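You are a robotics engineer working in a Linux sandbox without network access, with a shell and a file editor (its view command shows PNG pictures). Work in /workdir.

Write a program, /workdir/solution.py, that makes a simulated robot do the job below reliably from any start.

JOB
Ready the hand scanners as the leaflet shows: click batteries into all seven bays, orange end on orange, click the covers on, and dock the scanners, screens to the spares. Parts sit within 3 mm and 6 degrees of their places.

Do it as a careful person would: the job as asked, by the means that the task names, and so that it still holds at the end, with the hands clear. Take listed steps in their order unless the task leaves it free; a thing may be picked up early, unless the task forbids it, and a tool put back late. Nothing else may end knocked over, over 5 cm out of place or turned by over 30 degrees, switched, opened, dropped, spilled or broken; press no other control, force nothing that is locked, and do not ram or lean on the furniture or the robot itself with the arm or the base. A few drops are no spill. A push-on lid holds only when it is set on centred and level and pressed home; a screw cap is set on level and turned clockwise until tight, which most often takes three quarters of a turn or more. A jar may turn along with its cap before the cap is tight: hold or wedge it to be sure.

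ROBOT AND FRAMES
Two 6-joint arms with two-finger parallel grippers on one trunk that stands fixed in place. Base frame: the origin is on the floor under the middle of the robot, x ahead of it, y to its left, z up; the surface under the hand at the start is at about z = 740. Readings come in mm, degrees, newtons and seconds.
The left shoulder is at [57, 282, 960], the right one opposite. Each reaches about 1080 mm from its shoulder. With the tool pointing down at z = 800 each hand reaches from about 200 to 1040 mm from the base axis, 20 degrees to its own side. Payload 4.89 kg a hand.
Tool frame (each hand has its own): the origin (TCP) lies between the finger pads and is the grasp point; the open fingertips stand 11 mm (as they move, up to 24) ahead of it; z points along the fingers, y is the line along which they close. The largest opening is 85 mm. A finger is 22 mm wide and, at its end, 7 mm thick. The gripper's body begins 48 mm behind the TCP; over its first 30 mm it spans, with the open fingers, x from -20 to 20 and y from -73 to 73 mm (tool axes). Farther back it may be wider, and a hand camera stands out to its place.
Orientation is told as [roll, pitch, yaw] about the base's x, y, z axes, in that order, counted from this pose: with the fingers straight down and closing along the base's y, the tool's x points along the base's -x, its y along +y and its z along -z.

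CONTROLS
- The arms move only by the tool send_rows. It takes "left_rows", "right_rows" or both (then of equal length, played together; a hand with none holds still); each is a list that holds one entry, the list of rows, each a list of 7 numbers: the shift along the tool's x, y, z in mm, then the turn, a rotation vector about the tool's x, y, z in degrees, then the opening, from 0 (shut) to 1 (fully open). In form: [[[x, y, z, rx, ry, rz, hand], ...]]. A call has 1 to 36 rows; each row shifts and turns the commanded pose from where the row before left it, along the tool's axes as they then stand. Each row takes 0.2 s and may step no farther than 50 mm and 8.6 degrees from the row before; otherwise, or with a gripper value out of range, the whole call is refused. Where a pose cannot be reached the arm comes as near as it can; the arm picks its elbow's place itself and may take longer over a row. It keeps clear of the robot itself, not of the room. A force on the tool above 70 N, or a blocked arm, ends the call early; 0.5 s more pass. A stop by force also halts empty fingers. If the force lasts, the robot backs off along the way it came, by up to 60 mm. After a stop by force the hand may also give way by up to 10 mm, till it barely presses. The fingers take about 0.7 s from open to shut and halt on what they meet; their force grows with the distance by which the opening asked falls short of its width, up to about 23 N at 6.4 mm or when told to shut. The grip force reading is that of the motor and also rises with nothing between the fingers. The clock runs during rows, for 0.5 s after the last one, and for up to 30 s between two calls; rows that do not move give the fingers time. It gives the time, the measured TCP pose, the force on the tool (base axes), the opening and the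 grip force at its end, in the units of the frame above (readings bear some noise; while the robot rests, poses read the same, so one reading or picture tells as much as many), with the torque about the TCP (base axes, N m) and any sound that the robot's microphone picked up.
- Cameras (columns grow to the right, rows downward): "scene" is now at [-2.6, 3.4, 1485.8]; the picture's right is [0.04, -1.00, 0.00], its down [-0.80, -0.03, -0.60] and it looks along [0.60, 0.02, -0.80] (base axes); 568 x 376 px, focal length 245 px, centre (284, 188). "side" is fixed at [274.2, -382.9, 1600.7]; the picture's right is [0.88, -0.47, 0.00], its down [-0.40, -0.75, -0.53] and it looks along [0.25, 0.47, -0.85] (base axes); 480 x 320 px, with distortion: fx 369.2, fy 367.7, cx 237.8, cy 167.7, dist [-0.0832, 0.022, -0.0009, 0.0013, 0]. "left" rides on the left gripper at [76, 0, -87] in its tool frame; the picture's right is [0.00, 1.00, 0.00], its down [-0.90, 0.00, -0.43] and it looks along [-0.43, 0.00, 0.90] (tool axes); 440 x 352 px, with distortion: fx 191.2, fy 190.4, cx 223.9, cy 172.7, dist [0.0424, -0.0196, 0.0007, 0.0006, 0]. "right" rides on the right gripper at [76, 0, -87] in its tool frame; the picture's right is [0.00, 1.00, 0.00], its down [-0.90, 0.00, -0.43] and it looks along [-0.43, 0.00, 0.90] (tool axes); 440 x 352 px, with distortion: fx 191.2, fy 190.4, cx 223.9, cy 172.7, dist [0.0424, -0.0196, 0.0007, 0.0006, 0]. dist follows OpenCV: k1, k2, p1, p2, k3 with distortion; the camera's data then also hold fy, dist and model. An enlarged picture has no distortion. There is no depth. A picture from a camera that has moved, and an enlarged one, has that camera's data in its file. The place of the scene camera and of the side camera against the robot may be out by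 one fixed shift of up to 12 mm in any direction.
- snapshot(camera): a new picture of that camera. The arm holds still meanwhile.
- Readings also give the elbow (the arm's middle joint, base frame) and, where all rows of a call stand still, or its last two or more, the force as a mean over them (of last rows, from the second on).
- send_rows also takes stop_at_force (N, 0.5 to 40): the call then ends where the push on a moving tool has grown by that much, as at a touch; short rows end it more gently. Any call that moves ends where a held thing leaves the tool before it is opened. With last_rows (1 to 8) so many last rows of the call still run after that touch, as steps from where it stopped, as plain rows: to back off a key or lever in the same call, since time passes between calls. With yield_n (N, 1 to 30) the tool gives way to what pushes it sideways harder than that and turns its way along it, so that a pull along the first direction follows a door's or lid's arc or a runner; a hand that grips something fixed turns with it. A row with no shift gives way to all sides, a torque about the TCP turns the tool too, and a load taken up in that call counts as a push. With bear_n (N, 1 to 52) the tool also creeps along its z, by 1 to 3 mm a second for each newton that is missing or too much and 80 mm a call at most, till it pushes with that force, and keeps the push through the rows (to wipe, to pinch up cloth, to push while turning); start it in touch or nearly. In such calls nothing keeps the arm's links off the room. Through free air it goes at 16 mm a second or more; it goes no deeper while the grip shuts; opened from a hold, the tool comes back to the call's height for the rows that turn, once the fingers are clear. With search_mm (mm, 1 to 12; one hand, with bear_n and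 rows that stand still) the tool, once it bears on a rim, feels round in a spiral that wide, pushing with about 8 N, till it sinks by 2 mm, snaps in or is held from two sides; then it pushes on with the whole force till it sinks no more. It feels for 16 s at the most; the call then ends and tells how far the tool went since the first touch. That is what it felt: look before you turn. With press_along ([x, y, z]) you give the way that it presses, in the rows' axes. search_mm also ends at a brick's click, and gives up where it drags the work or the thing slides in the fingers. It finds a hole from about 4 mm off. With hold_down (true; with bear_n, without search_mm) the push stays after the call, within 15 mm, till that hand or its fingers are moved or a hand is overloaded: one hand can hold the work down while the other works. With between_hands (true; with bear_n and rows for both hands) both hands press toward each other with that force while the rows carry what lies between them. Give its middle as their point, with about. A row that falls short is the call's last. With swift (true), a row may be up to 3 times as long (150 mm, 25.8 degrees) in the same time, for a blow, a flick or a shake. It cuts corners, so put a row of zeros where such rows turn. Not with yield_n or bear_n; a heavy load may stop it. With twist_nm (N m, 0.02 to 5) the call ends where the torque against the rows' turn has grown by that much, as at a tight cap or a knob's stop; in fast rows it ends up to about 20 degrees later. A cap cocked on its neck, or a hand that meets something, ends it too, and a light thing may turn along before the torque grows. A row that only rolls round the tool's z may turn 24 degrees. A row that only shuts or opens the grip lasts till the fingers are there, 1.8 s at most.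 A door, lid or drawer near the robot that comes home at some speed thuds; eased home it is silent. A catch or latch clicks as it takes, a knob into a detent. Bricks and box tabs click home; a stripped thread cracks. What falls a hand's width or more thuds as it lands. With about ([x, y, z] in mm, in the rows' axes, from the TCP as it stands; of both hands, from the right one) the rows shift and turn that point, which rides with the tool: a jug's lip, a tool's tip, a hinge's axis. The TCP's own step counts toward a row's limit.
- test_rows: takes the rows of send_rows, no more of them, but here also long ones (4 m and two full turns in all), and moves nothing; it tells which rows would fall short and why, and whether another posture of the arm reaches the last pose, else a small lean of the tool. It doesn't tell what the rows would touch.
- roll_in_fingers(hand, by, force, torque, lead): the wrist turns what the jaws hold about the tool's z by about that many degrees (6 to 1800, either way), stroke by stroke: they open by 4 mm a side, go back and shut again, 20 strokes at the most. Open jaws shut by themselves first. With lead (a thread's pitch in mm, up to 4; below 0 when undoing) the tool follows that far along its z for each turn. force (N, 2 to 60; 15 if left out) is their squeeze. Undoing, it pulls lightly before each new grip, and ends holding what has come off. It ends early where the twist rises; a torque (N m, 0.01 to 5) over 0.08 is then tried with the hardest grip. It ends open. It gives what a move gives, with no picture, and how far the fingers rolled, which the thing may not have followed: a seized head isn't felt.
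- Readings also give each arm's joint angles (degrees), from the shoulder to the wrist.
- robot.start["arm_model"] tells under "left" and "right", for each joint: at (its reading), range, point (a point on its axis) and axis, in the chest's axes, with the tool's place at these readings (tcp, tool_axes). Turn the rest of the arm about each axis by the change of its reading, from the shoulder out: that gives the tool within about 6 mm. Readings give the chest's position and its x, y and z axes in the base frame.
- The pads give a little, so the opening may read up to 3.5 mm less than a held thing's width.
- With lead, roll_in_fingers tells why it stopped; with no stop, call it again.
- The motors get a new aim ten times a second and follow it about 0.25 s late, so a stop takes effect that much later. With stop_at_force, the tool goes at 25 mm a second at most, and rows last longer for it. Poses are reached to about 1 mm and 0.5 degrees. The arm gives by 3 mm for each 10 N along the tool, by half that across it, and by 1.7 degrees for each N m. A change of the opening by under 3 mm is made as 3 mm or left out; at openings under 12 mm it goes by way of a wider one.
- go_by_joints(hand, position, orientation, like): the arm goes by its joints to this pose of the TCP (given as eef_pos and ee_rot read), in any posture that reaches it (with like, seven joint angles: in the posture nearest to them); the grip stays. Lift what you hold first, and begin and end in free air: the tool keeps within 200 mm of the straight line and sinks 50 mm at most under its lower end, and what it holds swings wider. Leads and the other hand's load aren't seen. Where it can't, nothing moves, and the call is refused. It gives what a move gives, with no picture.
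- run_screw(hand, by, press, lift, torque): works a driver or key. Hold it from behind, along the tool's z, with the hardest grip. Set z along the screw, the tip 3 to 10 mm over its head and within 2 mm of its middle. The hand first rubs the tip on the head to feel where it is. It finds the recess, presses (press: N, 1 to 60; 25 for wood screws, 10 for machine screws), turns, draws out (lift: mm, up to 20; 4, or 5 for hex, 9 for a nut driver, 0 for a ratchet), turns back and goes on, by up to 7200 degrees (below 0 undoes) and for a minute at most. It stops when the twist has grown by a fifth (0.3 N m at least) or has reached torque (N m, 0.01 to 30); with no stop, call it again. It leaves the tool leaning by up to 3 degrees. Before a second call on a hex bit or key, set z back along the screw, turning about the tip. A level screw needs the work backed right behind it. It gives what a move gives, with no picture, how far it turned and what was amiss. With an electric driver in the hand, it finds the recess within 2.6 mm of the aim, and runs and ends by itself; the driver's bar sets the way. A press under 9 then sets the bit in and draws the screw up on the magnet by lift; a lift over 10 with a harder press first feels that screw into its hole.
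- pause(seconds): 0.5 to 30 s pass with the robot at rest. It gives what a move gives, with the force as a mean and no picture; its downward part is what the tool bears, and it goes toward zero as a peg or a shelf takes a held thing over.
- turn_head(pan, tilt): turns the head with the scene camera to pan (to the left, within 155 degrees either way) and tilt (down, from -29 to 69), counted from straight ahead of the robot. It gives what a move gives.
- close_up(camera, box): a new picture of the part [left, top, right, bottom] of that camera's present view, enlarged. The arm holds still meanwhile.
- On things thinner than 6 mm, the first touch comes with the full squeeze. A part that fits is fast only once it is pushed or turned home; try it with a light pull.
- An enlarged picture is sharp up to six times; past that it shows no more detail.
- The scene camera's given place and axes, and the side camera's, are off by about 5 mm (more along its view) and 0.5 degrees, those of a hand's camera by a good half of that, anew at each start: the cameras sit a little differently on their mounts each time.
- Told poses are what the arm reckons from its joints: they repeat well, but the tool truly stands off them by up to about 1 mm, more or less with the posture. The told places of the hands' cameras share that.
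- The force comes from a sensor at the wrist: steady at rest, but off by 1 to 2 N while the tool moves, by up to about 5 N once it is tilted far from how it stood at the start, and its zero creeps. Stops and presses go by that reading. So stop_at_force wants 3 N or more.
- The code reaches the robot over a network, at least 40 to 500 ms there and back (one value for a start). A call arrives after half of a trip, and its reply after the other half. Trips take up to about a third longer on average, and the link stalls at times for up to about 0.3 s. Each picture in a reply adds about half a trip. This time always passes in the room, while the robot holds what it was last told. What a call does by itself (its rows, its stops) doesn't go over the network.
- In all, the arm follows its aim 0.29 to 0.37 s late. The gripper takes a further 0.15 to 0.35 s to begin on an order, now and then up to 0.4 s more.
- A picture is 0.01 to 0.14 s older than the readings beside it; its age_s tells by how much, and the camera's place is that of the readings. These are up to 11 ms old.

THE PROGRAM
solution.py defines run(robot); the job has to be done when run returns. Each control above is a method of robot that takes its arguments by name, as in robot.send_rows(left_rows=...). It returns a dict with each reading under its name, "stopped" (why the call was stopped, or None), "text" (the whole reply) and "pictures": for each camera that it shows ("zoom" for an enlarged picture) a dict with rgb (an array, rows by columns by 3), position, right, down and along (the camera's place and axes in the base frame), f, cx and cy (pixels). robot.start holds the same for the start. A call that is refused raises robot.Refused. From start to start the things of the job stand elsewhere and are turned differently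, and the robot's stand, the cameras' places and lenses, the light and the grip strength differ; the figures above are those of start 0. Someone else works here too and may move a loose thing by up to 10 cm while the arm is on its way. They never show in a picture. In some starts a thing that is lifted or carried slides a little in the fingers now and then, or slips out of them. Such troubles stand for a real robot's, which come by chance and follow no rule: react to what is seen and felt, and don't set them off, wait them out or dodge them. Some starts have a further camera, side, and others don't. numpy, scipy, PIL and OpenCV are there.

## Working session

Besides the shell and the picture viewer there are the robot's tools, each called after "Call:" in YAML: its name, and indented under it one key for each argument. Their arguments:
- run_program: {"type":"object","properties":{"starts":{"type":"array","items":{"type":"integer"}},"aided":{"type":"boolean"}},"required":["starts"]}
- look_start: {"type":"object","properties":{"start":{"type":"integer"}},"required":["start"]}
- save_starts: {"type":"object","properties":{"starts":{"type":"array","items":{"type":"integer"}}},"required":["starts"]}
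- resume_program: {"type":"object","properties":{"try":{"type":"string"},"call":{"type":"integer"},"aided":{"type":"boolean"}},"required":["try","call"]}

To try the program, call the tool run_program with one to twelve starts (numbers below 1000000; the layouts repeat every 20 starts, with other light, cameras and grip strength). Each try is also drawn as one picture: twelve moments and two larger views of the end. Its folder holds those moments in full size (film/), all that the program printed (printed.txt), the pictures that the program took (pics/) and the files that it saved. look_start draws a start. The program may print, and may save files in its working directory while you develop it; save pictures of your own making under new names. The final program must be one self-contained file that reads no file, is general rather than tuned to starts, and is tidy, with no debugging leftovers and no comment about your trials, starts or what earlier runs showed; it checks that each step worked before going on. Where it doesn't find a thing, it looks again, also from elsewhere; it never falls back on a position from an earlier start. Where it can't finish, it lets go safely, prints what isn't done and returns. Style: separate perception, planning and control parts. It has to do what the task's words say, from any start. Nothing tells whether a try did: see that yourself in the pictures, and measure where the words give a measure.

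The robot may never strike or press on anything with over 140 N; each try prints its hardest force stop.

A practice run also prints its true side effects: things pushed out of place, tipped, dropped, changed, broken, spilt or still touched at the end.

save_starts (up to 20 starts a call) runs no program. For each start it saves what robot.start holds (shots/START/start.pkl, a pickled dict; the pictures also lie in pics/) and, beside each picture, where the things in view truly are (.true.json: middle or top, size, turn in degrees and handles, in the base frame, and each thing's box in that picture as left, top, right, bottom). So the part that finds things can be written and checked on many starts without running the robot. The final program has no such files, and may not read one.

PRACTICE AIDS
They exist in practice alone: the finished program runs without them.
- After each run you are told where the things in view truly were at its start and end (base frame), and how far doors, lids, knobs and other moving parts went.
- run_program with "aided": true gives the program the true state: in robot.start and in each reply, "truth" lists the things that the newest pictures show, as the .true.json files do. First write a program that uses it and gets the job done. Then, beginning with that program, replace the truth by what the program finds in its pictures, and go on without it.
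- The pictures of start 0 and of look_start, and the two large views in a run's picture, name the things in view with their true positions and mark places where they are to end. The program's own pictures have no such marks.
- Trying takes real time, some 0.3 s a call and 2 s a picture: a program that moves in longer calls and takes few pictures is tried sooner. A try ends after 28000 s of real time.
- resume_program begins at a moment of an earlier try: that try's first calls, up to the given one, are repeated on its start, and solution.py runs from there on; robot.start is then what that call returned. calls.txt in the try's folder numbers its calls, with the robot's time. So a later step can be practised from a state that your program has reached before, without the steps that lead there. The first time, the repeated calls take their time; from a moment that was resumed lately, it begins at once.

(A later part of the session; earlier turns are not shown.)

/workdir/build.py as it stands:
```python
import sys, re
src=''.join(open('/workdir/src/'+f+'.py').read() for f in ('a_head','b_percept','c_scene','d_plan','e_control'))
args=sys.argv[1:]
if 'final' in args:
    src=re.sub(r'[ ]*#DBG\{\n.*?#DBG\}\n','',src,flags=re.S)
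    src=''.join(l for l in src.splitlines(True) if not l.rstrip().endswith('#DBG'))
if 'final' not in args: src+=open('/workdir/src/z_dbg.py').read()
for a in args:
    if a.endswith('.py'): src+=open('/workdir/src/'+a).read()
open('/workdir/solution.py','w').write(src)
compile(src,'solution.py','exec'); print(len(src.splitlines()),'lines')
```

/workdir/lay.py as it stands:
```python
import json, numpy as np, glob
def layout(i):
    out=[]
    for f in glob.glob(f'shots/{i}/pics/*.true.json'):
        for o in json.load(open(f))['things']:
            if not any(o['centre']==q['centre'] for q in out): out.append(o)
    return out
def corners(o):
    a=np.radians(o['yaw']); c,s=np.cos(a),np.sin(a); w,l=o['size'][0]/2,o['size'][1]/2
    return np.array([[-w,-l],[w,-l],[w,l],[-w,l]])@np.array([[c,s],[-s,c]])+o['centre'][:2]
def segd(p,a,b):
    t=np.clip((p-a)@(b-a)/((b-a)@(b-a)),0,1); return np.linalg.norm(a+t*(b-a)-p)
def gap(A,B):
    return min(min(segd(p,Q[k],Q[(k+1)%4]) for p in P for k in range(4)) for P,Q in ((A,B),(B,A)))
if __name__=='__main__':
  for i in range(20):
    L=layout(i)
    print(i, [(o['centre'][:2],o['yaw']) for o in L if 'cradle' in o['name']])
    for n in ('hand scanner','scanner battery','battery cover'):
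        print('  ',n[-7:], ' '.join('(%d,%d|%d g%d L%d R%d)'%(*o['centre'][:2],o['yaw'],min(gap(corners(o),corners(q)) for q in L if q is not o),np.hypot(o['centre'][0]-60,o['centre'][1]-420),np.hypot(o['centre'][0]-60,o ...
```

```bash
cd /workdir; cat src/e_control.py
```

```text
# ======================================================================================
# Control: the hands
# ======================================================================================

FULL_OPENING = 85.0
PARKED = {"left": tool_pose(400, 640, 1020), "right": tool_pose(400, -640, 1020)}


class Link:
    """The robot, with its latest readings and the clicks that were heard."""

    def __init__(self, robot):
        self.robot = robot
        self.readings = dict(robot.start)
        self.clicks = 0

    def call(self, control, **arguments):
        try:
            reply = getattr(self.robot, control)(**arguments)
        except self.robot.Refused as refusal:
            raise Trouble(f"{control} was refused: {refusal}") from refusal
        self.readings.update(reply)
        self.clicks += any(word in str(reply.get("heard", "")) for word in ("snap", "click"))
        #DBG{
        CALLS[0] += 1
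        extra = [l for l in reply['text'].split('\n') if l and not l.startswith(('left_', 'right_', 'time_s', 'chest', 'head ', 'truth'))]
        side = 'left' if 'left_rows' in arguments else 'right'
        if control == 'send_rows':
            r = reply
            log('%3d t%.0f' % (CALLS[0], r['time_s']), side[0], len(arguments[side + '_rows'][0]), {k: v for k, v in arguments.items() if 'rows' not in k and k != 'press_along'} or '', r[side + '_eef_pos'], r[side + '_ee_rot'], 'F', r[side + '_force'], 'w', r[side + '_grip_width'], r[side + '_gripper_force'], [e[:150] for e in extra if 'as much as was asked' not in e and 'joints allow' not in e] or '')
        #DBG}
        return reply

    def close_up(self, camera, box):
        return self.call("close_up", camera=camera, box=[int(v) for v in box])["pictures"]["zoom"]


class Hand:
    """One arm with its gripper and camera. Moves start from the measured pose."""

    def __init__(self, link, side, scene):
        self.link, self.side, self.scene = link, side, scene
        start = link.robot.start
        chest = shift(*start["chest position"])
        chest[:3, :3] = Rotation.from_matrix(np.transpose(start["chest axes"])).as_matrix()
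        self.arm = Kinematics(start["arm_model"][side], chest)
        self.mount = inverse(self.pose) @ told_pose(start["pictures"][side])
        self.whole_picture = start["pictures"][side]
        self.opening = FULL_OPENING
        self.part = self.grip = self.held = None

    def reading(self, name):
        return self.link.readings[f"{self.side}_{name}"]

    @property
    def pose(self):
        pose = shift(*self.reading("eef_pos"))
        pose[:3, :3] = Rotation.from_euler("xyz", self.reading("ee_rot"), degrees=True).as_matrix()
        return pose @ FINGERS_DOWN

    @property
    def width(self):
        return self.reading("grip_width")

    def check_hold(self):
        """Note where the held part is, and whether it is still there."""
        if self.part:
            self.part.pose = self.pose @ self.held
            if self.width < self.grip.width - 5:
                name, self.part = self.part.kind.name, None
                raise Trouble(f"the {name} slipped out of the {self.side} hand")

    def send(self, poses, step=45.0, still=2, **options):
        """Go straight from pose to pose and stand still. Returns why it stopped early, if it did."""
        rows, at = [], self.pose
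        for goal in poses:
            way = difference(at, goal)
            count = math.ceil(max(np.linalg.norm(way[:3]) / step, np.linalg.norm(way[3:]) / 8.4) - 1e-3)
            rows += [[*turn(*-way[3:] * k / count)[:3, :3] @ way[:3] / count, *way[3:] / count] for k in range(count)]
            at = goal
        rows = [[*map(float, row), self.opening / FULL_OPENING] for row in rows + [[0] * 6] * still]
        for first in range(0, len(rows), 36):
            stopped = self.link.call("send_rows", **{f"{self.side}_rows": [rows[first:first + 36]]}, **options)["stopped"]
            self.check_hold()
            if stopped:
                return stopped
        return None

    def move(self, *poses, step=45.0):
        """Go through free air and check the arrival."""
        stopped = self.send(poses, step)
        miss = difference(self.pose, poses[-1])
        if stopped or np.linalg.norm(miss[:3]) > 14 or np.linalg.norm(miss[3:]) > 4:
            raise Trouble(f"the {self.side} hand did not get through: {stopped or 'out of reach'}")

    def travel(self, goal):
        """Go to the goal over the things on the table. A part is kept low, and stops short of a lower goal."""
        points = hand_points(max(self.width, self.opening), self.part, self.held)

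        def lowest(pose):
            return max(clear_height(self.scene, pose, points, self.part), 0 if self.part else FREE_HEIGHT)

        joints = np.array(self.reading("joint angles"))[self.arm.moving]
        end = at_height(goal, max(goal[2, 3], lowest(goal))) if self.part else goal
        self.move(*route(self.scene, self.arm, joints, self.pose, goal, lowest), end)

    def park(self):
        if apart(self.pose, PARKED[self.side]) > 30:
            self.travel(PARKED[self.side])

    def settle(self, goal, tolerance):
        """Nudge the tool till it stands at the goal: its joints stick a little."""
        for gain in (1.0, 0.6, 0.6, 0.6, 0.6):
            miss = difference(self.pose, goal)
            if max(np.abs((goal - self.pose)[:2, 3]).max(), abs(miss[5]), np.abs(miss[3:5]).max() / 2) < tolerance:
                return
            self.move(self.pose @ nudge(gain * miss))

    def feel(self, goal, step=4.0):
        """Go to the goal slowly and stop at a touch. Returns whether there was one."""
        return bool(self.send([goal], step, still=1, stop_at_force=5))

    def press(self, force):
        """Push straight down with the force."""
        down = (self.pose[:3, :3].T @ (0, 0, -1)).tolist()
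        self.send([], still=12, bear_n=force, press_along=down)

    def take(self, part, grip):
        """Bring the open fingers round the part and shut them on it."""
        grasp = part.pose @ grip.tool
        before = grasp @ shift(z=-44)
        self.move(before)
        self.settle(before, 0.8)
        if self.feel(grasp, 5) and difference(self.pose, grasp)[2] > 2.5:
            part.failed_grips.append(grip)
            raise Trouble(f"something is in the way of the fingers at the {part.kind.name}")
        self.opening = 0.0
        self.send([], still=1)
        for _ in range(2):
            if self.width > grip.width + 2:
                self.send([], still=3)
        if not grip.width - 4 < self.width <= grip.width + 2:
            raise Trouble(f"the {self.side} hand missed the {part.kind.name}")
        self.part, self.grip, self.held = part, grip, inverse(grip.tool)

    def let_go(self, gap=FINGER_GAP + 1, back=45.0):
        """Open the fingers by the gap on either side and draw them back."""
        self.part, self.opening = None, float(min(max(self.opening, self.width + 2 * gap), FULL_OPENING))
        self.send([], still=1)
        if self.send([self.pose @ shift(z=-back)], 15):
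            raise Trouble(f"the {self.side} hand is caught")

    def look(self, point, zoom):
        """An enlarged view of what lies round the point."""
        camera = self.pose @ self.mount
        size = np.array(self.whole_picture["rgb"].shape[1::-1])
        half = size / (2 * zoom)
        middle = np.clip(View(self.whole_picture, camera).project(point), half, size - half)
        picture = self.link.close_up(self.side, [*np.round(middle - half), *np.round(middle + half)])
        keep(self.side, picture, tool=self.pose, mount=self.mount, w=self.width, held=self.held if self.part else None)  #DBG
        self.check_hold()
        return View(picture, camera, [(self.pose, *box) for box in gripper_boxes(self.width)])


# ======================================================================================
# Control: the job
# ======================================================================================

ATTEMPTS = 8
ZOOMS = {BATTERY: 2.0, COVER: 2.0, SCANNER: 1.5}
LINE_UP_HEIGHTS = {BATTERY: 7.0, COVER: 13.0, SCANNER: DOCK_DEPTH + 6}
PUSHES = {BATTERY: (21, 27), COVER: (21, 27), SCANNER: (12, 20)}


class Job:
    def __init__(self, robot):
        self.link, self.scene = Link(robot), Scene()
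        self.hands = {side: Hand(self.link, side, self.scene) for side in SIDES}
        self.arms = {side: hand.arm for side, hand in self.hands.items()}
        self.side = "right"
        self.pan = 0
        self.overview_error = np.eye(4)

    def work(self):
        self.attempt(self.take_stock)
        for side in SIDES:
            self.attempt(lambda: self.calibrate(side))
        self.assemble()

    def assemble(self):
        for kind in (BATTERY, COVER, SCANNER):
            while self.scene.vacant(kind):
                self.attempt(lambda: self.bring(kind))
        self.attempt(self.clear_hands)

    def attempt(self, step):
        """Do the step; after trouble clear the hands, look at the table anew and try again."""
        for tried in range(ATTEMPTS):
            try:
                if tried and self.scene.first_view:
                    self.clear_hands()
                    self.scene.review(self.overview())
                return step()
            except Trouble as trouble:
                print(f"Trouble: {trouble}.")
                log('TROUBLE', trouble)  #DBG
        raise Trouble("too many troubles")

    # ---- getting about

    def use(self, side):
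        """The hand of that side, with the other one out of its way."""
        self.side = side
        self.hands["left" if side == "right" else "right"].park()
        return self.hands[side]

    def clear_hands(self):
        """Lay down what is held, draw the hands back and park them."""
        for hand in sorted(self.hands.values(), key=lambda hand: hand.part is not None):
            if hand.part:
                self.lay_down(hand)
            if apart(hand.pose, PARKED[hand.side]) > 30:
                hand.let_go()
                hand.park()

    def lay_down(self, hand):
        opening = hand.width + 2 * FINGER_GAP
        goal = resting_place(self.scene, hand.arm, hand.pose, opening, hand.part, hand.held)
        hand.travel(goal)
        hand.feel(shift(z=-5) @ goal)

    # ---- looking

    def overview(self):
        """The whole table as the head's camera sees it, pieced together from enlarged pictures."""
        self.link.call("turn_head", pan=self.pan, tilt=51)
        height, width = self.link.robot.start["pictures"]["scene"]["rgb"].shape[:2]
        across, down = width // 4, height // 4
        tiles = [[self.link.close_up("scene", (left, top, left + across, top + down))
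                  for left in range(across // 2, 3 * across, across)] for top in (down, 2 * down)]
        picture = dict(tiles[0][0], rgb=np.vstack([np.hstack([tile["rgb"] for tile in row]) for row in tiles]))
        keep('survey', picture, error=self.overview_error)  #DBG
        return View(picture, self.overview_error @ told_pose(picture))

    def take_stock(self):
        for hand in self.hands.values():
            hand.park()
        try:
            self.scene.begin(self.overview())
        except Trouble:
            self.pan = -25 if self.pan > 0 else self.pan + 25
            raise
        log('SURVEY', fmt(self.scene.cradle.pose), *['\n   ' + p.kind.name + fmt(p.pose) for p in self.scene.loose])  #DBG

    def calibrate(self, side):
        """Find how the hand's camera sits on its mount, from views of the cradle's empty bays."""
        if self.scene.cradle.strayed:
            self.search(self.scene.cradle)
        hand, cradle = self.use(side), self.scene.cradle.pose
        target, views = carry(cradle, (0, -38, 16)), []
        for distance, yaw, pitch in ((180, 75, 10), (235, 0, 0), (180, 0, 20), (180, -75, 10)):
            goal = viewpoint(target, distance, yaw, pitch)
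            if hand.arm.strain(goal) < math.inf:
                hand.travel(goal)
                views.append(hand.look(target, 1.4))
        self.scene.cradle.strayed = True
        error, cradle = calibrate(views, cradle)
        self.scene.cradle.strayed = False
        hand.mount = hand.mount @ error
        self.overview_error = self.scene.correct(cradle) @ self.overview_error

    def search(self, part):
        """Look for a stray from three sides at each place where it may be."""
        for place in self.scene.hints(part):
            log('SEARCH', part.kind.name, np.round(place))  #DBG
            hand, views = self.use("left" if place[1] > 0 else "right"), []
            hand.opening = FULL_OPENING
            for goal in lookouts(self.scene, hand.arm, place):
                hand.travel(goal)
                views.append(hand.look(place, 600 / (160 + part.kind.size.max())))
            keep('search', {}, kind=part.kind.name, things=[(t.kind.name, t.pose) for t in self.scene.things()])  #DBG
            if self.scene.recognise(part, views):
                return
        raise Trouble(f"a {part.kind.name} is not to be found")

    # ---- handling

    def bring(self, kind):
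        """Bring one part of the kind to its place."""
        for part in self.scene.strays():
            self.search(part)
        way = next_transfer(self.scene, self.arms, kind, self.side)
        log('PICK', kind.name, fmt(way.part.pose), round(way.cost), [(h.side, fmt(h.grip.tool)) for h in way.holds])  #DBG
        hand = self.pick(way.part, way.holds[0])
        if way.meeting is not None:
            hand = self.hand_over(hand, way.holds[1], way.meeting)
        self.place(hand, way.seat, way.twin)

    def pick(self, part, hold):
        """Look at the part from close by, take it and lift it."""
        hand, grip = self.use(hold.side), hold.grip
        hand.opening = grip.width + 2 * FINGER_GAP
        hand.travel(over_part(part.pose @ grip.tool))
        part.strayed = True
        if not part.searched:
            part.pose = sight(hand.look(part.middle, ZOOMS[part.kind]), part)
        hand.take(part, grip)
        hand.move(shift(z=20) @ hand.pose, step=10)
        return hand

    def hand_over(self, giver, hold, place):
        """Pass the part to the other hand, which takes it by another face."""
        taker, part = self.hands[hold.side], giver.part
        log('OFFER', fmt(place))  #DBG
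        giver.travel(place @ inverse(giver.held))
        taker.opening = hold.grip.width + 2 * WIDE_GAP
        taker.travel(part.pose @ hold.grip.tool @ shift(z=-90))
        held = sight_held(giver.look(part.middle, ZOOMS[part.kind]), part.kind, giver.pose, giver.held)
        giver.held = giver.held if held is None else held
        giver.check_hold()
        taker.take(part, hold.grip)
        giver.let_go(WIDE_GAP, 70)
        self.use(hold.side)
        return taker

    def place(self, hand, seat, twin):
        """Bring the held part over its seat, look at both, push it home and let go."""
        part, kind = hand.part, seat.kind
        log('PLACE', fmt(seat.pose))  #DBG
        for _ in range(3):
            hand.travel(over_seat(kind, seat.pose @ twin @ inverse(hand.held)))
            view = hand.look((part.middle + carry(seat.pose, kind.middle)) / 2, ZOOMS[kind])
            held = sight_held(view, kind, hand.pose, hand.held)
            if held is None:
                raise Trouble(f"the {kind.name} sits askew in the fingers")
            hand.held = held
            view.blockers.append((hand.pose @ held, kind.box[0] - 1, kind.box[1] + 1))
            self.scene.sight_host(view, seat)
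            if self.push_home(hand, seat.pose @ twin):
                seat.filled, part.pose, part.strayed = True, seat.pose, False
                self.scene.loose.remove(part)
                hand.let_go()
                return
            hand.send([shift(z=25) @ hand.pose], 8)
        raise Trouble(f"the {kind.name} does not go home")

    def push_home(self, hand, seat):
        """Line the held part up over its seat, lower it and push. Returns whether it went home."""
        def home():
            if kind is SCANNER:
                return hand.part.pose[2, 3] - seat[2, 3] < 3.5
            return self.link.clicks > clicks

        kind, clicks = hand.part.kind, self.link.clicks
        above = shift(z=LINE_UP_HEIGHTS[kind]) @ seat @ inverse(hand.held)
        hand.move(at_height(above, hand.pose[2, 3]), above, step=20)
        hand.settle(above, 0.35)
        log('   lined', np.round(difference(seat, hand.pose @ hand.held), 2).tolist())  #DBG
        hand.feel(shift(z=-LINE_UP_HEIGHTS[kind] - 3) @ hand.pose, 3)
        log('   touch', np.round(difference(seat, hand.pose @ hand.held), 2).tolist())  #DBG
        for force in PUSHES[kind]:
            hand.press(force)
            log('   pressed', np.round(difference(seat, hand.pose @ hand.held), 2).tolist())  #DBG
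            if home():
                return True
        return False


def run(robot):
    job = Job(robot)
    try:
        job.work()
    except Trouble:
        print("Not done.")
```

```bash
cd /workdir; cat p3.py; cat h.py; cat show.py; python3 build.py
```

```text
exec(open('h.py').read())
from lay import layout
names={'cradle':'charging cradle','scanner':'hand scanner','battery':'scanner battery','cover':'battery cover'}
def arms_of(i):
    st=pickle.load(open(f'shots/{i}/start.pkl','rb'))
    chest=shift(*st['chest position']); chest[:3,:3]=Rotation.from_matrix(np.transpose(st['chest axes'])).as_matrix()
    return {s:Kinematics(st['arm_model'][s],chest) for s in SIDES}
def scene_of(i):
    pic=pickle.load(open(f'survey/{i}.pkl','rb')); sc=Scene(); sc.begin(View(pic,told_pose(pic))); return sc
if __name__=='__main__':
  for i in map(int,sys.argv[1:]):
    t=time.time(); sc=scene_of(i); arms=arms_of(i); t1=time.time()
    cv2.imwrite(f'tmp/fg{i:02d}.png',np.where((sc.foreign_gaps<0)[...,None],(0,0,255),sc.first_view.image[...,::-1]).astype(np.uint8)[::3,::3])
    out=[]; side='right'
    for kind in (BATTERY,COVER,SCANNER):
        while sc.vacant(kind):
            w=next_transfer(sc,arms,kind,side); side=w.holds[-1].side
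            out.append(''.join(h.side[0] for h in w.holds)+('*' if w.holds[0].grip.cost>=50 else '')+str(round(w.cost))+(f'@{carry(w.meeting,kind.middle)[2]-TABLE:.0f}' if w.meeting is not None else ''))
            w.seat.filled=True; w.part.pose=w.seat.pose; sc.loose.remove(w.part)
    print(i,len(sc.spots),' '.join(out),'| %.0f %.0f s'%(t1-t,time.time()-t1),flush=True)
import pickle, time, sys, os, glob, re
os.makedirs('/workdir/tmp',exist_ok=True); os.chdir('/workdir/tmp'); sys.path.insert(0,'/workdir')
exec(''.join(open('../src/'+f+'.py').read() for f in ('a_head','b_percept','c_scene','d_plan')))
os.chdir('/workdir')
def load(f):
    p=pickle.load(open(f,'rb'))
    if 'tool' in p: return p,View(p,p['tool']@p['mount'],[(p['tool'],*b) for b in gripper_boxes(p['w'])])
    return p,View(p,p['error']@told_pose(p))
def parse(s):
    a=[float(x) for x in re.findall(r'-?\d+\.\d+',s)[:6]]; P=shift(*a[:3]); P[:3,:3]=Rotation.from_euler('xyz',a[3:],degrees=True).as_matrix(); return P
def draw(v,model,pose,reach=1.0,sc=2):
    im=cv2.resize(v.image.astype(np.uint8)[:,:,::-1],None,fx=sc,fy=sc,interpolation=cv2.INTER_CUBIC)
    rows=np.array(model(carry(inverse(pose),v.pose[:3,3]))); P=carry(pose,rows[:,:3]); ok=v.sees(P)
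    for p,o in zip(v.project(P),ok): cv2.circle(im,tuple(np.round((p+.5)*sc-.5).astype(int).tolist()),2,(0,255,0) if o else (255,0,255),-1)
    for p in v.marks(model,pose,reach).pixels: cv2.circle(im,tuple(np.round((p+.5)*sc-.5).astype(int).tolist()),1,(0,0,255),-1)
    return im
import pickle,sys,cv2,numpy as np
ims=[pickle.load(open(f,'rb'))['rgb'][:,:,::-1] for f in sys.argv[3:]]
cols=int(sys.argv[1]); sc=float(sys.argv[2])
ims=[cv2.resize(i,None,fx=sc,fy=sc,interpolation=cv2.INTER_AREA) for i in ims]
h=max(i.shape[0] for i in ims); w=max(i.shape[1] for i in ims)
rows=-(-len(ims)//cols); out=np.zeros((rows*h,cols*w,3),np.uint8)
for k,i in enumerate(ims): out[k//cols*h:k//cols*h+i.shape[0],k%cols*w:k%cols*w+i.shape[1]]=i
cv2.imwrite('/workdir/tmp.png',out); print(out.shape)
1500 lines
```

Call:
run_program:
  starts: [2]

```text
start 2: the program ran to its end; ended at 534 s after 257 calls; force stops 0; side effects: none; picture: runs/014_start2/film.png
truly, at the start (base frame, mm): charging cradle middle [695.0, -1.0, 762.0], turned -84.0 degrees; hand scanner middle [511.0, 307.0, 751.0], turned -87.0 degrees; hand scanner middle [505.0, 199.0, 751.0], turned -85.0 degrees; hand scanner middle [498.0, 120.0, 751.0], turned -89.0 degrees; scanner battery middle [799.0, -219.0, 746.0], turned 35.0 degrees; scanner battery middle [540.0, 22.0, 746.0], turned -32.0 degrees; scanner battery middle [622.0, -258.0, 746.0], turned -9.0 degrees; scanner battery middle [549.0, -229.0, 746.0], turned 156.0 degrees; scanner battery middle [437.0, -70.0, 746.0], turned -71.0 degrees; scanner battery middle [450.0, -139.0, 746.0], turned -86.0 degrees; scanner battery middle [527.0, -146.0, 746.0], turned -92.0 degrees; battery cover middle [648.0, 272.0, 746.0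], turned 107.0 degrees; battery cover middle [558.0, 402.0, 746.0], turned -76.0 degrees; battery cover middle [445.0, 29.0, 746.0], turned -115.0 degrees; red end stop middle [635.0, 480.0, 771.0], turned 0.0 degrees; track thumb nut middle [709.0, 460.0, 756.0], turned -90.0 degrees
truly, at the end (base frame, mm): charging cradle middle [695.0, -1.0, 762.0], turned -83.0 degrees; hand scanner middle [742.0, 5.0, 831.0], turned 96.0 degrees; hand scanner middle [732.0, 93.0, 831.0], turned 96.0 degrees; hand scanner middle [752.0, -85.0, 831.0], turned 97.0 degrees; scanner battery middle [756.0, 6.0, 827.0], turned 96.0 degrees; scanner battery middle [746.0, 95.0, 827.0], turned 96.0 degrees; scanner battery middle [669.0, -101.0, 763.0], turned -84.0 degrees; scanner battery middle [661.0, -37.0, 763.0], turned -83.0 degrees; scanner battery middle [765.0, -83.0, 827.0], turned 97.0 degrees; scanner battery middle [647.0, 90.0, 763.0], turned -84.0 degrees; scanner battery middle [654.0, 26.0, 763.0], turned -84.0 degrees; battery cover middle [749.0, 95.0, 827.0], turned -84.0 degrees; battery cover middle [759.0, 7.0, 827.0], turned 96.0 degrees; battery cover middle [769.0, -83.0, 827.0], turned -83.0 degrees; bearing block middle [455.0, 570.0, 751.0], turned -93.0 degrees; short divider middle [559.0, -605.0, 775.0], turned -90.0 degrees
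```

View /workdir/runs/014_start2/film.png

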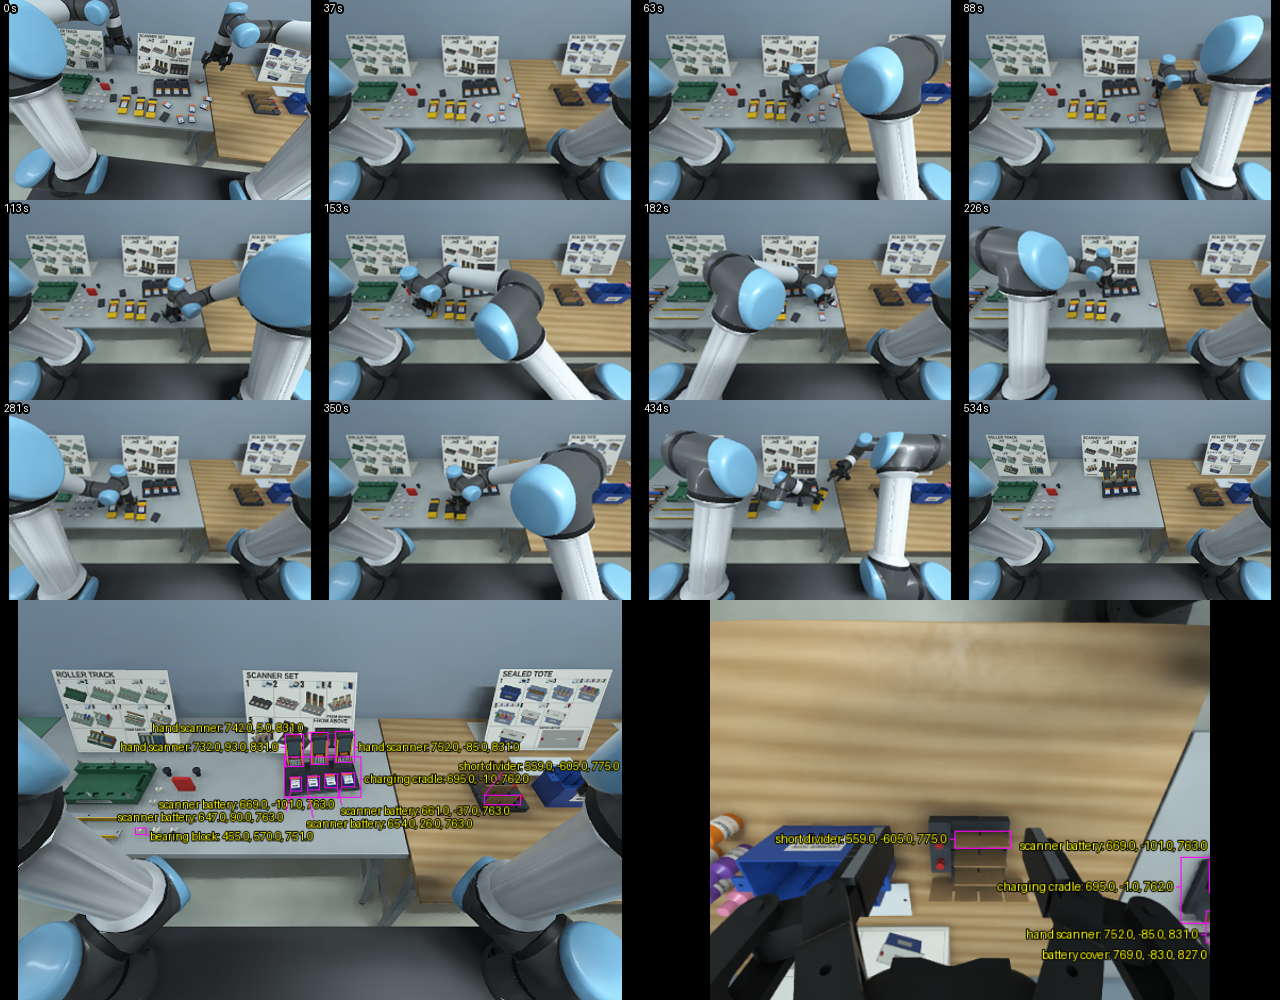

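```bash
cd /workdir; cat runs/014_start2/printed.txt; grep -v "like\|^ *[0-9]* t" runs/014_start2/log.txt | tail -60 | cut -c1-200
```

```text
PLACE [647.2 89.9 755.9 | 0.0 -0.0 -83.6]
   held [-0.0 0.1 28.9 | -179.9 -0.1 -90.1] sup 1.00 n 58 moved [0.0, 0.0, 0.4, -0.1, -0.1, -0.1]
   host 1 [647.1 90.0 756.0 | -0.0 -0.0 -83.6] sup 0.94 n 87 was [647.2 89.9 756.0 | 0.0 0.0 -83.6]
   lined [0.48, -0.49, 6.97, -0.37, -0.26, -0.09]
   pressed [0.05, -0.11, -0.54, -0.07, 0.04, -0.09]
PICK battery [545.8 -235.0 740.0 | -0.0 0.0 156.2] 36 [('left', '[0.0 0.0 28.5 | 180.0 0.0 -90.0]')]
   sight battery [549.0 -229.6 739.9 | -0.0 0.0 156.1] sup 1.00 n 58 was [545.8 -235.0 740.0 | -0.0 0.0 156.2]
PLACE [661.3 -37.2 756.0 | -0.0 -0.0 -83.6]
   held [-0.1 0.1 29.6 | -179.7 -0.3 -89.9] sup 0.98 n 57 moved [0.1, -0.0, 1.1, -0.3, -0.3, 0.1]
   host 1 [661.5 -37.1 755.9 | -0.0 0.0 -83.6] sup 0.95 n 130 was [661.3 -37.2 756.0 | 0.0 0.0 -83.6]
   lined [-0.2, 0.21, 6.67, -0.11, 0.15, 0.16]
   pressed [0.25, 0.27, -0.33, 0.1, 0.05, 0.06]
PICK cover [648.6 279.3 740.0 | 0.0 -0.0 -72.4] 41 [('left', '[0.0 0.0 26.0 | 180.0 0.0 -90.0]')]
   sight cover [647.9 272.0 740.2 | -0.0 0.0 -72.6] sup 0.98 n 47 was [648.6 279.3 740.0 | 0.0 -0.0 -72.4]
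PLACE [501.8 199.0 761.8 | 0.0 -0.0 -84.9]
   held [-0.0 0.1 25.9 | 179.9 0.0 -89.9] sup 0.92 n 35 moved [-0.1, 0.1, -0.1, 0.0, 0.1, 0.1]
   host 1 [500.6 199.1 758.2 | 0.0 -0.0 -85.3] sup 1.00 n 44 was [501.8 199.0 758.5 | 0.0 0.0 -84.9]
   lined [0.21, -0.09, 12.94, -0.05, -0.14, 0.02]
   pressed [0.22, -0.04, 0.14, -0.15, -0.14, 0.02]
PICK cover [557.2 411.5 740.0 | 0.0 0.0 -78.0] 51 [('left', '[0.0 0.0 26.0 | 180.0 0.0 -90.0]')]
   sight cover [558.3 401.7 740.3 | -0.0 -0.0 -76.5] sup 1.00 n 48 was [557.2 411.5 740.0 | 0.0 0.0 -78.0]
PLACE [507.8 307.4 761.9 | 0.0 0.0 -87.0]
   held [0.1 0.1 26.8 | 179.9 0.0 -89.8] sup 0.97 n 37 moved [0.1, 0.1, 0.8, 0.0, 0.1, 0.2]
   host 1 [507.9 307.4 758.2 | 0.0 0.0 -87.4] sup 1.00 n 44 was [507.8 307.4 758.5 | 0.0 0.0 -87.0]
   lined [0.67, 0.33, 12.74, 0.19, 0.17, -0.13]
   pressed [0.92, 0.28, 0.04, 0.09, 0.07, -0.13]
PICK cover [439.2 29.9 740.0 | -0.0 -0.0 65.5] 28 [('right', '[0.0 0.0 26.0 | 180.0 0.0 -90.0]')]
   sight cover [446.7 29.6 740.5 | 0.0 -0.0 65.6] sup 1.00 n 48 was [439.2 29.9 740.0 | -0.0 -0.0 65.5]
PLACE [495.0 119.8 761.5 | 0.0 -0.0 -89.0]
   held [-0.7 0.2 27.6 | 179.7 -0.7 -90.6] sup 0.87 n 34 moved [-0.8, -0.1, 1.6, -0.7, 0.3, -0.6]
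   host 1 [495.0 120.2 758.2 | 0.0 0.0 -89.1] sup 1.00 n 44 was [495.0 119.8 758.5 | 0.0 0.0 -89.0]
   lined [-0.05, 0.17, 12.52, -0.23, 0.24, 0.05]
   pressed [-0.84, 0.48, 0.12, -0.42, 0.64, 0.15]
PICK scanner [505.6 199.6 739.7 | 0.0 -0.0 -85.3] 365 [('right', '[0.0 0.0 23.9 | 180.0 0.0 -90.0]'), ('left', '[0.0 63.0 11.0 | 0.0 70.0 -90.0]')]
   sight scanner [507.1 199.3 740.2 | -0.0 0.0 -84.7] sup 0.85 n 46 was [505.6 199.6 739.7 | 0.0 -0.0 -85.3]
OFFER [509.9 6.9 826.9 | 42.9 34.4 -31.9]
   held [-0.1 0.0 23.5 | 179.8 -0.1 -89.7] sup 0.75 n 21 moved [-0.2, -0.0, -0.4, -0.1, 0.2, 0.3]
PLACE [721.1 92.4 830.9 | 90.0 -0.0 96.4]
   held [32.4 -0.0 56.4 | -70.3 0.1 89.8] sup 0.97 n 116 moved [0.8, -0.0, 0.8, -0.1, -0.3, -0.2]
   host 0 [647.1 89.9 756.0 | -0.0 0.0 -83.6] sup 0.95 n 121 was [647.1 90.1 756.0 | 0.0 0.0 -83.6]
   lined [-0.1, 34.91, 0.44, -0.12, -0.02, 0.07]
   pressed [-0.42, 1.09, 0.72, -0.22, -0.02, 0.07]
PICK scanner [500.0 120.3 739.7 | 0.0 0.0 -89.1] 365 [('left', '[0.0 0.0 23.9 | 180.0 0.0 -90.0]'), ('right', '[0.0 63.0 11.0 | 0.0 70.0 -90.0]')]
   sight scanner [499.6 120.8 740.0 | -0.0 -0.0 -89.0] sup 0.85 n 46 was [500.0 120.3 739.7 | 0.0 0.0 -89.1]
OFFER [523.3 -130.1 826.9 | 42.9 -34.4 -148.1]
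   held [-0.1 0.6 24.4 | -179.9 -0.3 -90.4] sup 0.77 n 24 moved [-0.1, 0.5, 0.6, -0.3, -0.1, -0.4]
PLACE [741.3 -86.7 831.0 | 90.0 -0.0 96.4]
   held [31.4 -0.3 55.6 | -70.3 -0.7 90.4] sup 0.94 n 113 moved [-0.2, 0.2, 0.0, 0.7, -0.3, 0.4]
   host 0 [670.1 -101.5 756.3 | 0.0 -0.0 -83.3] sup 0.91 n 93 was [668.7 -100.9 756.0 | 0.0 0.0 -83.6]
   lined [-0.1, 34.34, 0.15, -0.17, 0.12, 0.03]
   pressed [0.54, 1.32, 0.05, -0.27, 0.08, -0.06]
PICK scanner [512.9 307.6 739.7 | 0.0 0.0 -87.4] 376 [('left', '[0.0 0.0 23.9 | 180.0 0.0 -90.0]'), ('right', '[0.0 63.0 11.0 | 0.0 70.0 -90.0]')]
   sight scanner [513.9 306.9 740.0 | -0.0 -0.0 -87.1] sup 0.85 n 46 was [512.9 307.6 739.7 | 0.0 0.0 -87.4]
OFFER [524.8 -131.3 826.9 | 42.9 -34.4 -148.1]
   held [0.6 0.5 23.5 | -180.0 -0.3 -90.3] sup 0.77 n 23 moved [0.6, 0.3, -0.3, -0.3, -0.0, -0.3]
PLACE [732.2 2.4 831.3 | 90.0 0.0 96.7]
   held [30.6 -0.5 56.2 | -70.3 -0.7 89.9] sup 0.98 n 118 moved [-1.0, 0.2, 0.6, 0.7, -0.3, -0.1]
   host 0 [663.1 -38.1 756.5 | 0.0 -0.0 -83.4] sup 1.00 n 72 was [662.6 -37.9 756.0 | 0.0 0.0 -83.3]
   lined [0.43, 34.27, -0.14, -0.14, -0.14, 0.16]
   pressed [0.98, 1.15, 0.37, -0.24, -0.14, -0.13]
```

Call:
run_program:
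  starts: [0,1,3,24,25,26]

```text
start 0: the program ran to its end; ended at 731 s after 293 calls; force stops 0; side effects: none; picture: runs/015_start0/film.png
truly, at the start (base frame, mm): charging cradle middle [639.0, 105.0, 762.0], turned -94.0 degrees; hand scanner middle [455.0, 322.0, 751.0], turned 59.0 degrees; hand scanner middle [439.0, 205.0, 751.0], turned -94.0 degrees; hand scanner middle [447.0, 124.0, 751.0], turned -88.0 degrees; scanner battery middle [647.0, -236.0, 746.0], turned -64.0 degrees; scanner battery middle [379.0, -88.0, 746.0], turned 169.0 degrees; scanner battery middle [561.0, -159.0, 746.0], turned 38.0 degrees; scanner battery middle [688.0, -144.0, 746.0], turned 84.0 degrees; scanner battery middle [485.0, 21.0, 746.0], turned 102.0 degrees; scanner battery middle [469.0, -96.0, 746.0], turned 47.0 degrees; scanner battery middle [425.0, -210.0, 746.0], turned -178.0 degrees; battery cover middle [586.0, 400.0, 746.0], turned -87.0 degrees; battery cover middle [795.0, 296.0, 746.0], turned -41.0 degrees; battery cover middle [396.0, 8.0, 746.0], turned 144.0 degrees; red end stop middle [585.0, 480.0, 771.0], turned 0.0 degrees; bearing block middle [517.0, 460.0, 751.0], turned -90.0 degrees
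truly, at the end (base frame, mm): charging cradle middle [639.0, 105.0, 762.0], turned -95.0 degrees; hand scanner middle [693.0, 191.0, 831.0], turned 86.0 degrees; hand scanner middle [686.0, 102.0, 831.0], turned 85.0 degrees; hand scanner middle [679.0, 11.0, 831.0], turned 85.0 degrees; scanner battery middle [599.0, 76.0, 763.0], turned -95.0 degrees; scanner battery middle [604.0, 140.0, 763.0], turned -94.0 degrees; scanner battery middle [699.0, 101.0, 827.0], turned 85.0 degrees; scanner battery middle [609.0, 204.0, 763.0], turned -95.0 degrees; scanner battery middle [707.0, 190.0, 827.0], turned 86.0 degrees; scanner battery middle [693.0, 10.0, 827.0], turned 85.0 degrees; scanner battery middle [594.0, 12.0, 763.0], turned -95.0 degrees; battery cover middle [710.0, 190.0, 827.0], turned 86.0 degrees; battery cover middle [697.0, 10.0, 827.0], turned 85.0 degrees; battery cover middle [703.0, 100.0, 827.0], turned -95.0 degrees; short divider middle [509.0, -605.0, 775.0], turned -90.0 degrees; bearing block middle [405.0, 570.0, 751.0], turned -93.0 degrees
Trouble: the battery slipped out of the left hand.
Trouble: the battery slipped out of the left hand.

start 1: the program ran to its end; ended at 1195 s after 504 calls; force stops 0; side effects: none; picture: runs/015_start1/film.png
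truly, at the start (base frame, mm): charging cradle middle [712.0, -33.0, 762.0], turned -79.0 degrees; hand scanner middle [620.0, 305.0, 751.0], turned -3.0 degrees; hand scanner middle [482.0, 211.0, 751.0], turned -87.0 degrees; hand scanner middle [507.0, 118.0, 751.0], turned -94.0 degrees; scanner battery middle [435.0, 10.0, 746.0], turned 81.0 degrees; scanner battery middle [563.0, -131.0, 746.0], turned -96.0 degrees; scanner battery middle [558.0, -232.0, 746.0], turned -137.0 degrees; scanner battery middle [764.0, -236.0, 746.0], turned -88.0 degrees; scanner battery middle [480.0, -59.0, 746.0], turned 124.0 degrees; scanner battery middle [473.0, -134.0, 746.0], turned -89.0 degrees; scanner battery middle [466.0, -215.0, 746.0], turned -62.0 degrees; battery cover middle [758.0, 263.0, 746.0], turned -79.0 degrees; battery cover middle [645.0, 168.0, 746.0], turned -154.0 degrees; battery cover middle [519.0, 33.0, 746.0], turned -94.0 degrees; bearing block middle [511.0, 460.0, 751.0], turned -92.0 degrees; bearing block middle [567.0, 460.0, 751.0], turned -90.0 degrees
truly, at the end (base frame, mm): charging cradle middle [711.0, -33.0, 762.0], turned -79.0 degrees; hand scanner middle [757.0, -24.0, 831.0], turned 100.0 degrees; hand scanner middle [742.0, 64.0, 831.0], turned 101.0 degrees; hand scanner middle [774.0, -113.0, 831.0], turned 100.0 degrees; scanner battery middle [755.0, 67.0, 827.0], turned 101.0 degrees; scanner battery middle [788.0, -110.0, 827.0], turned 100.0 degrees; scanner battery middle [680.0, -72.0, 763.0], turned -79.0 degrees; scanner battery middle [692.0, -135.0, 763.0], turned -80.0 degrees; scanner battery middle [771.0, -22.0, 827.0], turned 100.0 degrees; scanner battery middle [657.0, 54.0, 763.0], turned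 -79.0 degrees; scanner battery middle [669.0, -9.0, 763.0], turned -79.0 degrees; battery cover middle [774.0, -21.0, 827.0], turned -80.0 degrees; battery cover middle [759.0, 67.0, 827.0], turned 101.0 degrees; battery cover middle [791.0, -110.0, 827.0], turned 100.0 degrees; bearing block middle [455.0, 570.0, 751.0], turned -93.0 degrees; short divider middle [559.0, -605.0, 775.0], turned -90.0 degrees
Trouble: the battery slipped out of the left hand.
Trouble: a battery is not to be found.
Trouble: a battery is not to be found.
Trouble: a battery is not to be found.
Trouble: a battery is not to be found.
Trouble: a battery is not to be found.
Trouble: a battery is not to be found.

start 3: the program ran to its end; ended at 526 s after 248 calls; force stops 0; side effects: none; picture: runs/015_start3/film.png
truly, at the start (base frame, mm): charging cradle middle [714.0, 49.0, 762.0], turned -83.0 degrees; hand scanner middle [547.0, 368.0, 751.0], turned -70.0 degrees; hand scanner middle [470.0, 241.0, 751.0], turned 78.0 degrees; hand scanner middle [528.0, 144.0, 751.0], turned -93.0 degrees; scanner battery middle [523.0, -85.0, 746.0], turned -98.0 degrees; scanner battery middle [574.0, -166.0, 746.0], turned -112.0 degrees; scanner battery middle [666.0, -252.0, 746.0], turned 171.0 degrees; scanner battery middle [737.0, -170.0, 746.0], turned 38.0 degrees; scanner battery middle [463.0, -196.0, 746.0], turned -29.0 degrees; scanner battery middle [438.0, -2.0, 746.0], turned -2.0 degrees; scanner battery middle [652.0, -154.0, 746.0], turned -160.0 degrees; battery cover middle [714.0, 331.0, 746.0], turned 73.0 degrees; battery cover middle [603.0, 263.0, 746.0], turned 129.0 degrees; battery cover middle [536.0, 39.0, 746.0], turned 50.0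 degrees; bearing block middle [511.0, 460.0, 751.0], turned -92.0 degrees; bearing block middle [455.0, 460.0, 751.0], turned -87.0 degrees
truly, at the end (base frame, mm): charging cradle middle [714.0, 49.0, 762.0], turned -83.0 degrees; hand scanner middle [772.0, -35.0, 831.0], turned 97.0 degrees; hand scanner middle [750.0, 144.0, 831.0], turned 97.0 degrees; hand scanner middle [760.0, 55.0, 831.0], turned 97.0 degrees; scanner battery middle [665.0, 140.0, 763.0], turned -83.0 degrees; scanner battery middle [673.0, 76.0, 763.0], turned -83.0 degrees; scanner battery middle [688.0, -51.0, 763.0], turned -83.0 degrees; scanner battery middle [680.0, 13.0, 763.0], turned -83.0 degrees; scanner battery middle [785.0, -33.0, 827.0], turned 97.0 degrees; scanner battery middle [764.0, 146.0, 827.0], turned 97.0 degrees; scanner battery middle [774.0, 57.0, 827.0], turned 97.0 degrees; battery cover middle [789.0, -33.0, 827.0], turned -83.0 degrees; battery cover middle [777.0, 57.0, 827.0], turned -83.0 degrees; battery cover middle [767.0, 146.0, 827.0], turned 97.0 degrees; bearing block middle [455.0, 570.0, 751.0], turned -93.0 degrees; short divider middle [559.0, -605.0, 775.0], turned -90.0 degrees

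start 24: the program ran to its end; ended at 1271 s after 555 calls; force stops 0; side effects: scanner cover is still touched; picture: runs/015_start24/film.png
truly, at the start (base frame, mm): charging cradle middle [726.0, -25.0, 762.0], turned -85.0 degrees; hand scanner middle [527.0, 281.0, 751.0], turned -116.0 degrees; hand scanner middle [501.0, 151.0, 751.0], turned -90.0 degrees; hand scanner middle [523.0, 59.0, 751.0], turned -89.0 degrees; scanner battery middle [537.0, -111.0, 746.0], turned -111.0 degrees; scanner battery middle [647.0, -251.0, 746.0], turned -19.0 degrees; scanner battery middle [546.0, -278.0, 746.0], turned -111.0 degrees; scanner battery middle [760.0, -227.0, 746.0], turned -25.0 degrees; scanner battery middle [558.0, -213.0, 746.0], turned -97.0 degrees; scanner battery middle [429.0, -148.0, 746.0], turned 148.0 degrees; scanner battery middle [457.0, -251.0, 746.0], turned 129.0 degrees; battery cover middle [530.0, -26.0, 746.0], turned 135.0 degrees; battery cover middle [658.0, 219.0, 746.0], turned 168.0 degrees; battery cover middle [436.0, -61.0, 746.0], turned 88.0 degrees; bearing block middle [567.0, 410.0, 751.0], turned -90.0 degrees; bearing block middle [511.0, 410.0, 751.0], turned -92.0 degrees
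truly, at the end (base frame, mm): charging cradle middle [726.0, -25.0, 762.0], turned -85.0 degrees; hand scanner middle [527.0, 281.0, 751.0], turned -116.0 degrees; hand scanner middle [501.0, 151.0, 751.0], turned -90.0 degrees; hand scanner middle [524.0, 59.0, 751.0], turned -89.0 degrees; scanner battery middle [680.0, 67.0, 763.0], turned -85.0 degrees; scanner battery middle [696.0, -124.0, 763.0], turned -86.0 degrees; scanner battery middle [497.0, 151.0, 765.0], turned -90.0 degrees; scanner battery middle [691.0, -60.0, 763.0], turned -85.0 degrees; scanner battery middle [686.0, 3.0, 763.0], turned -85.0 degrees; scanner battery middle [524.0, 283.0, 765.0], turned -116.0 degrees; scanner battery middle [520.0, 59.0, 765.0], turned -89.0 degrees; battery cover middle [530.0, -26.0, 746.0], turned 135.0 degrees; battery cover middle [498.0, 151.0, 788.0], turned -90.0 degrees; battery cover middle [520.0, 59.0, 768.0], turned 91.0 degrees; bearing block middle [511.0, 410.0, 751.0], turned -92.0 degrees; bearing block middle [455.0, 410.0, 751.0], turned -87.0 degrees
Trouble: the cover is not where it was seen.
Trouble: the cover does not go home.
Trouble: the cover does not go home.
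Trouble: the cover does not go home.
Trouble: the cover does not go home.
Trouble: the cover does not go home.
Trouble: the cover does not go home.
Trouble: the cover does not go home.
Not done.

start 25: the program ran to its end; ended at 1281 s after 484 calls; force stops 0; side effects: scanner cover is still touched; picture: runs/015_start25/film.png
truly, at the start (base frame, mm): charging cradle middle [707.0, -59.0, 762.0], turned -80.0 degrees; hand scanner middle [486.0, 239.0, 751.0], turned 153.0 degrees; hand scanner middle [509.0, 104.0, 751.0], turned -87.0 degrees; hand scanner middle [486.0, 9.0, 751.0], turned -94.0 degrees; scanner battery middle [742.0, -259.0, 746.0], turned 170.0 degrees; scanner battery middle [440.0, -91.0, 746.0], turned -117.0 degrees; scanner battery middle [569.0, -288.0, 746.0], turned -44.0 degrees; scanner battery middle [651.0, -284.0, 746.0], turned 138.0 degrees; scanner battery middle [456.0, -270.0, 746.0], turned -129.0 degrees; scanner battery middle [548.0, -74.0, 746.0], turned 94.0 degrees; scanner battery middle [539.0, -160.0, 746.0], turned -92.0 degrees; battery cover middle [773.0, 141.0, 746.0], turned 80.0 degrees; battery cover middle [614.0, 249.0, 746.0], turned 74.0 degrees; battery cover middle [659.0, 146.0, 746.0], turned -115.0 degrees; bearing block middle [567.0, 360.0, 751.0], turned -90.0 degrees; bearing block middle [511.0, 360.0, 751.0], turned -92.0 degrees
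truly, at the end (base frame, mm): charging cradle middle [707.0, -59.0, 762.0], turned -80.0 degrees; hand scanner middle [486.0, 239.0, 751.0], turned 153.0 degrees; hand scanner middle [514.0, 106.0, 751.0], turned -88.0 degrees; hand scanner middle [486.0, 7.0, 751.0], turned -94.0 degrees; scanner battery middle [687.0, -160.0, 763.0], turned -80.0 degrees; scanner battery middle [482.0, 8.0, 765.0], turned -94.0 degrees; scanner battery middle [510.0, 106.0, 765.0], turned -88.0 degrees; scanner battery middle [676.0, -97.0, 763.0], turned -80.0 degrees; scanner battery middle [665.0, -34.0, 763.0], turned -80.0 degrees; scanner battery middle [488.0, 243.0, 765.0], turned 153.0 degrees; scanner battery middle [654.0, 29.0, 763.0], turned -80.0 degrees; battery cover middle [482.0, 8.0, 768.0], turned 85.0 degrees; battery cover middle [614.0, 249.0, 746.0], turned 74.0 degrees; battery cover middle [510.0, 106.0, 789.0], turned 91.0 degrees; bearing block middle [511.0, 360.0, 751.0], turned -92.0 degrees; bearing block middle [455.0, 360.0, 751.0], turned -87.0 degrees
Trouble: the cover is not where it was seen.
Trouble: the cover does not go home.
Trouble: the cover does not go home.
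Trouble: the cover does not go home.
Trouble: the cover sits askew in the fingers.
Trouble: the cover slipped out of the left hand.
Trouble: the cover does not go home.
Trouble: the cover does not go home.
Not done.

start 26: the program ran to its end; ended at 581 s after 258 calls; force stops 0; side effects: none; picture: runs/015_start26/film.png
truly, at the start (base frame, mm): charging cradle middle [678.0, 42.0, 762.0], turned -87.0 degrees; hand scanner middle [439.0, 345.0, 751.0], turned -28.0 degrees; hand scanner middle [478.0, 183.0, 751.0], turned -89.0 degrees; hand scanner middle [488.0, 40.0, 751.0], turned 75.0 degrees; scanner battery middle [519.0, -90.0, 746.0], turned 159.0 degrees; scanner battery middle [796.0, -204.0, 746.0], turned -169.0 degrees; scanner battery middle [519.0, -263.0, 746.0], turned -84.0 degrees; scanner battery middle [689.0, -189.0, 746.0], turned -6.0 degrees; scanner battery middle [537.0, -182.0, 746.0], turned -108.0 degrees; scanner battery middle [432.0, -227.0, 746.0], turned 58.0 degrees; scanner battery middle [598.0, -265.0, 746.0], turned 20.0 degrees; battery cover middle [630.0, 256.0, 746.0], turned -108.0 degrees; battery cover middle [795.0, 369.0, 746.0], turned 125.0 degrees; battery cover middle [640.0, 377.0, 746.0], turned 6.0 degrees; red end stop middle [635.0, 480.0, 771.0], turned 0.0 degrees; bearing block middle [567.0, 460.0, 751.0], turned -90.0 degrees
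truly, at the end (base frame, mm): charging cradle middle [678.0, 42.0, 762.0], turned -87.0 degrees; hand scanner middle [721.0, 134.0, 831.0], turned 93.0 degrees; hand scanner middle [725.0, 44.0, 831.0], turned 93.0 degrees; hand scanner middle [730.0, -46.0, 831.0], turned 92.0 degrees; scanner battery middle [636.0, 136.0, 763.0], turned -87.0 degrees; scanner battery middle [734.0, 135.0, 827.0], turned 93.0 degrees; scanner battery middle [642.0, 8.0, 763.0], turned -87.0 degrees; scanner battery middle [646.0, -56.0, 763.0], turned -87.0 degrees; scanner battery middle [639.0, 72.0, 763.0], turned -87.0 degrees; scanner battery middle [743.0, -46.0, 827.0], turned 92.0 degrees; scanner battery middle [739.0, 44.0, 827.0], turned 93.0 degrees; battery cover middle [742.0, 44.0, 827.0], turned -87.0 degrees; battery cover middle [747.0, -46.0, 827.0], turned 92.0 degrees; battery cover middle [738.0, 135.0, 827.0], turned 93.0 degrees; bearing block middle [455.0, 570.0, 751.0], turned -93.0 degrees; short divider middle [559.0, -605.0, 775.0], turned -90.0 degrees
```

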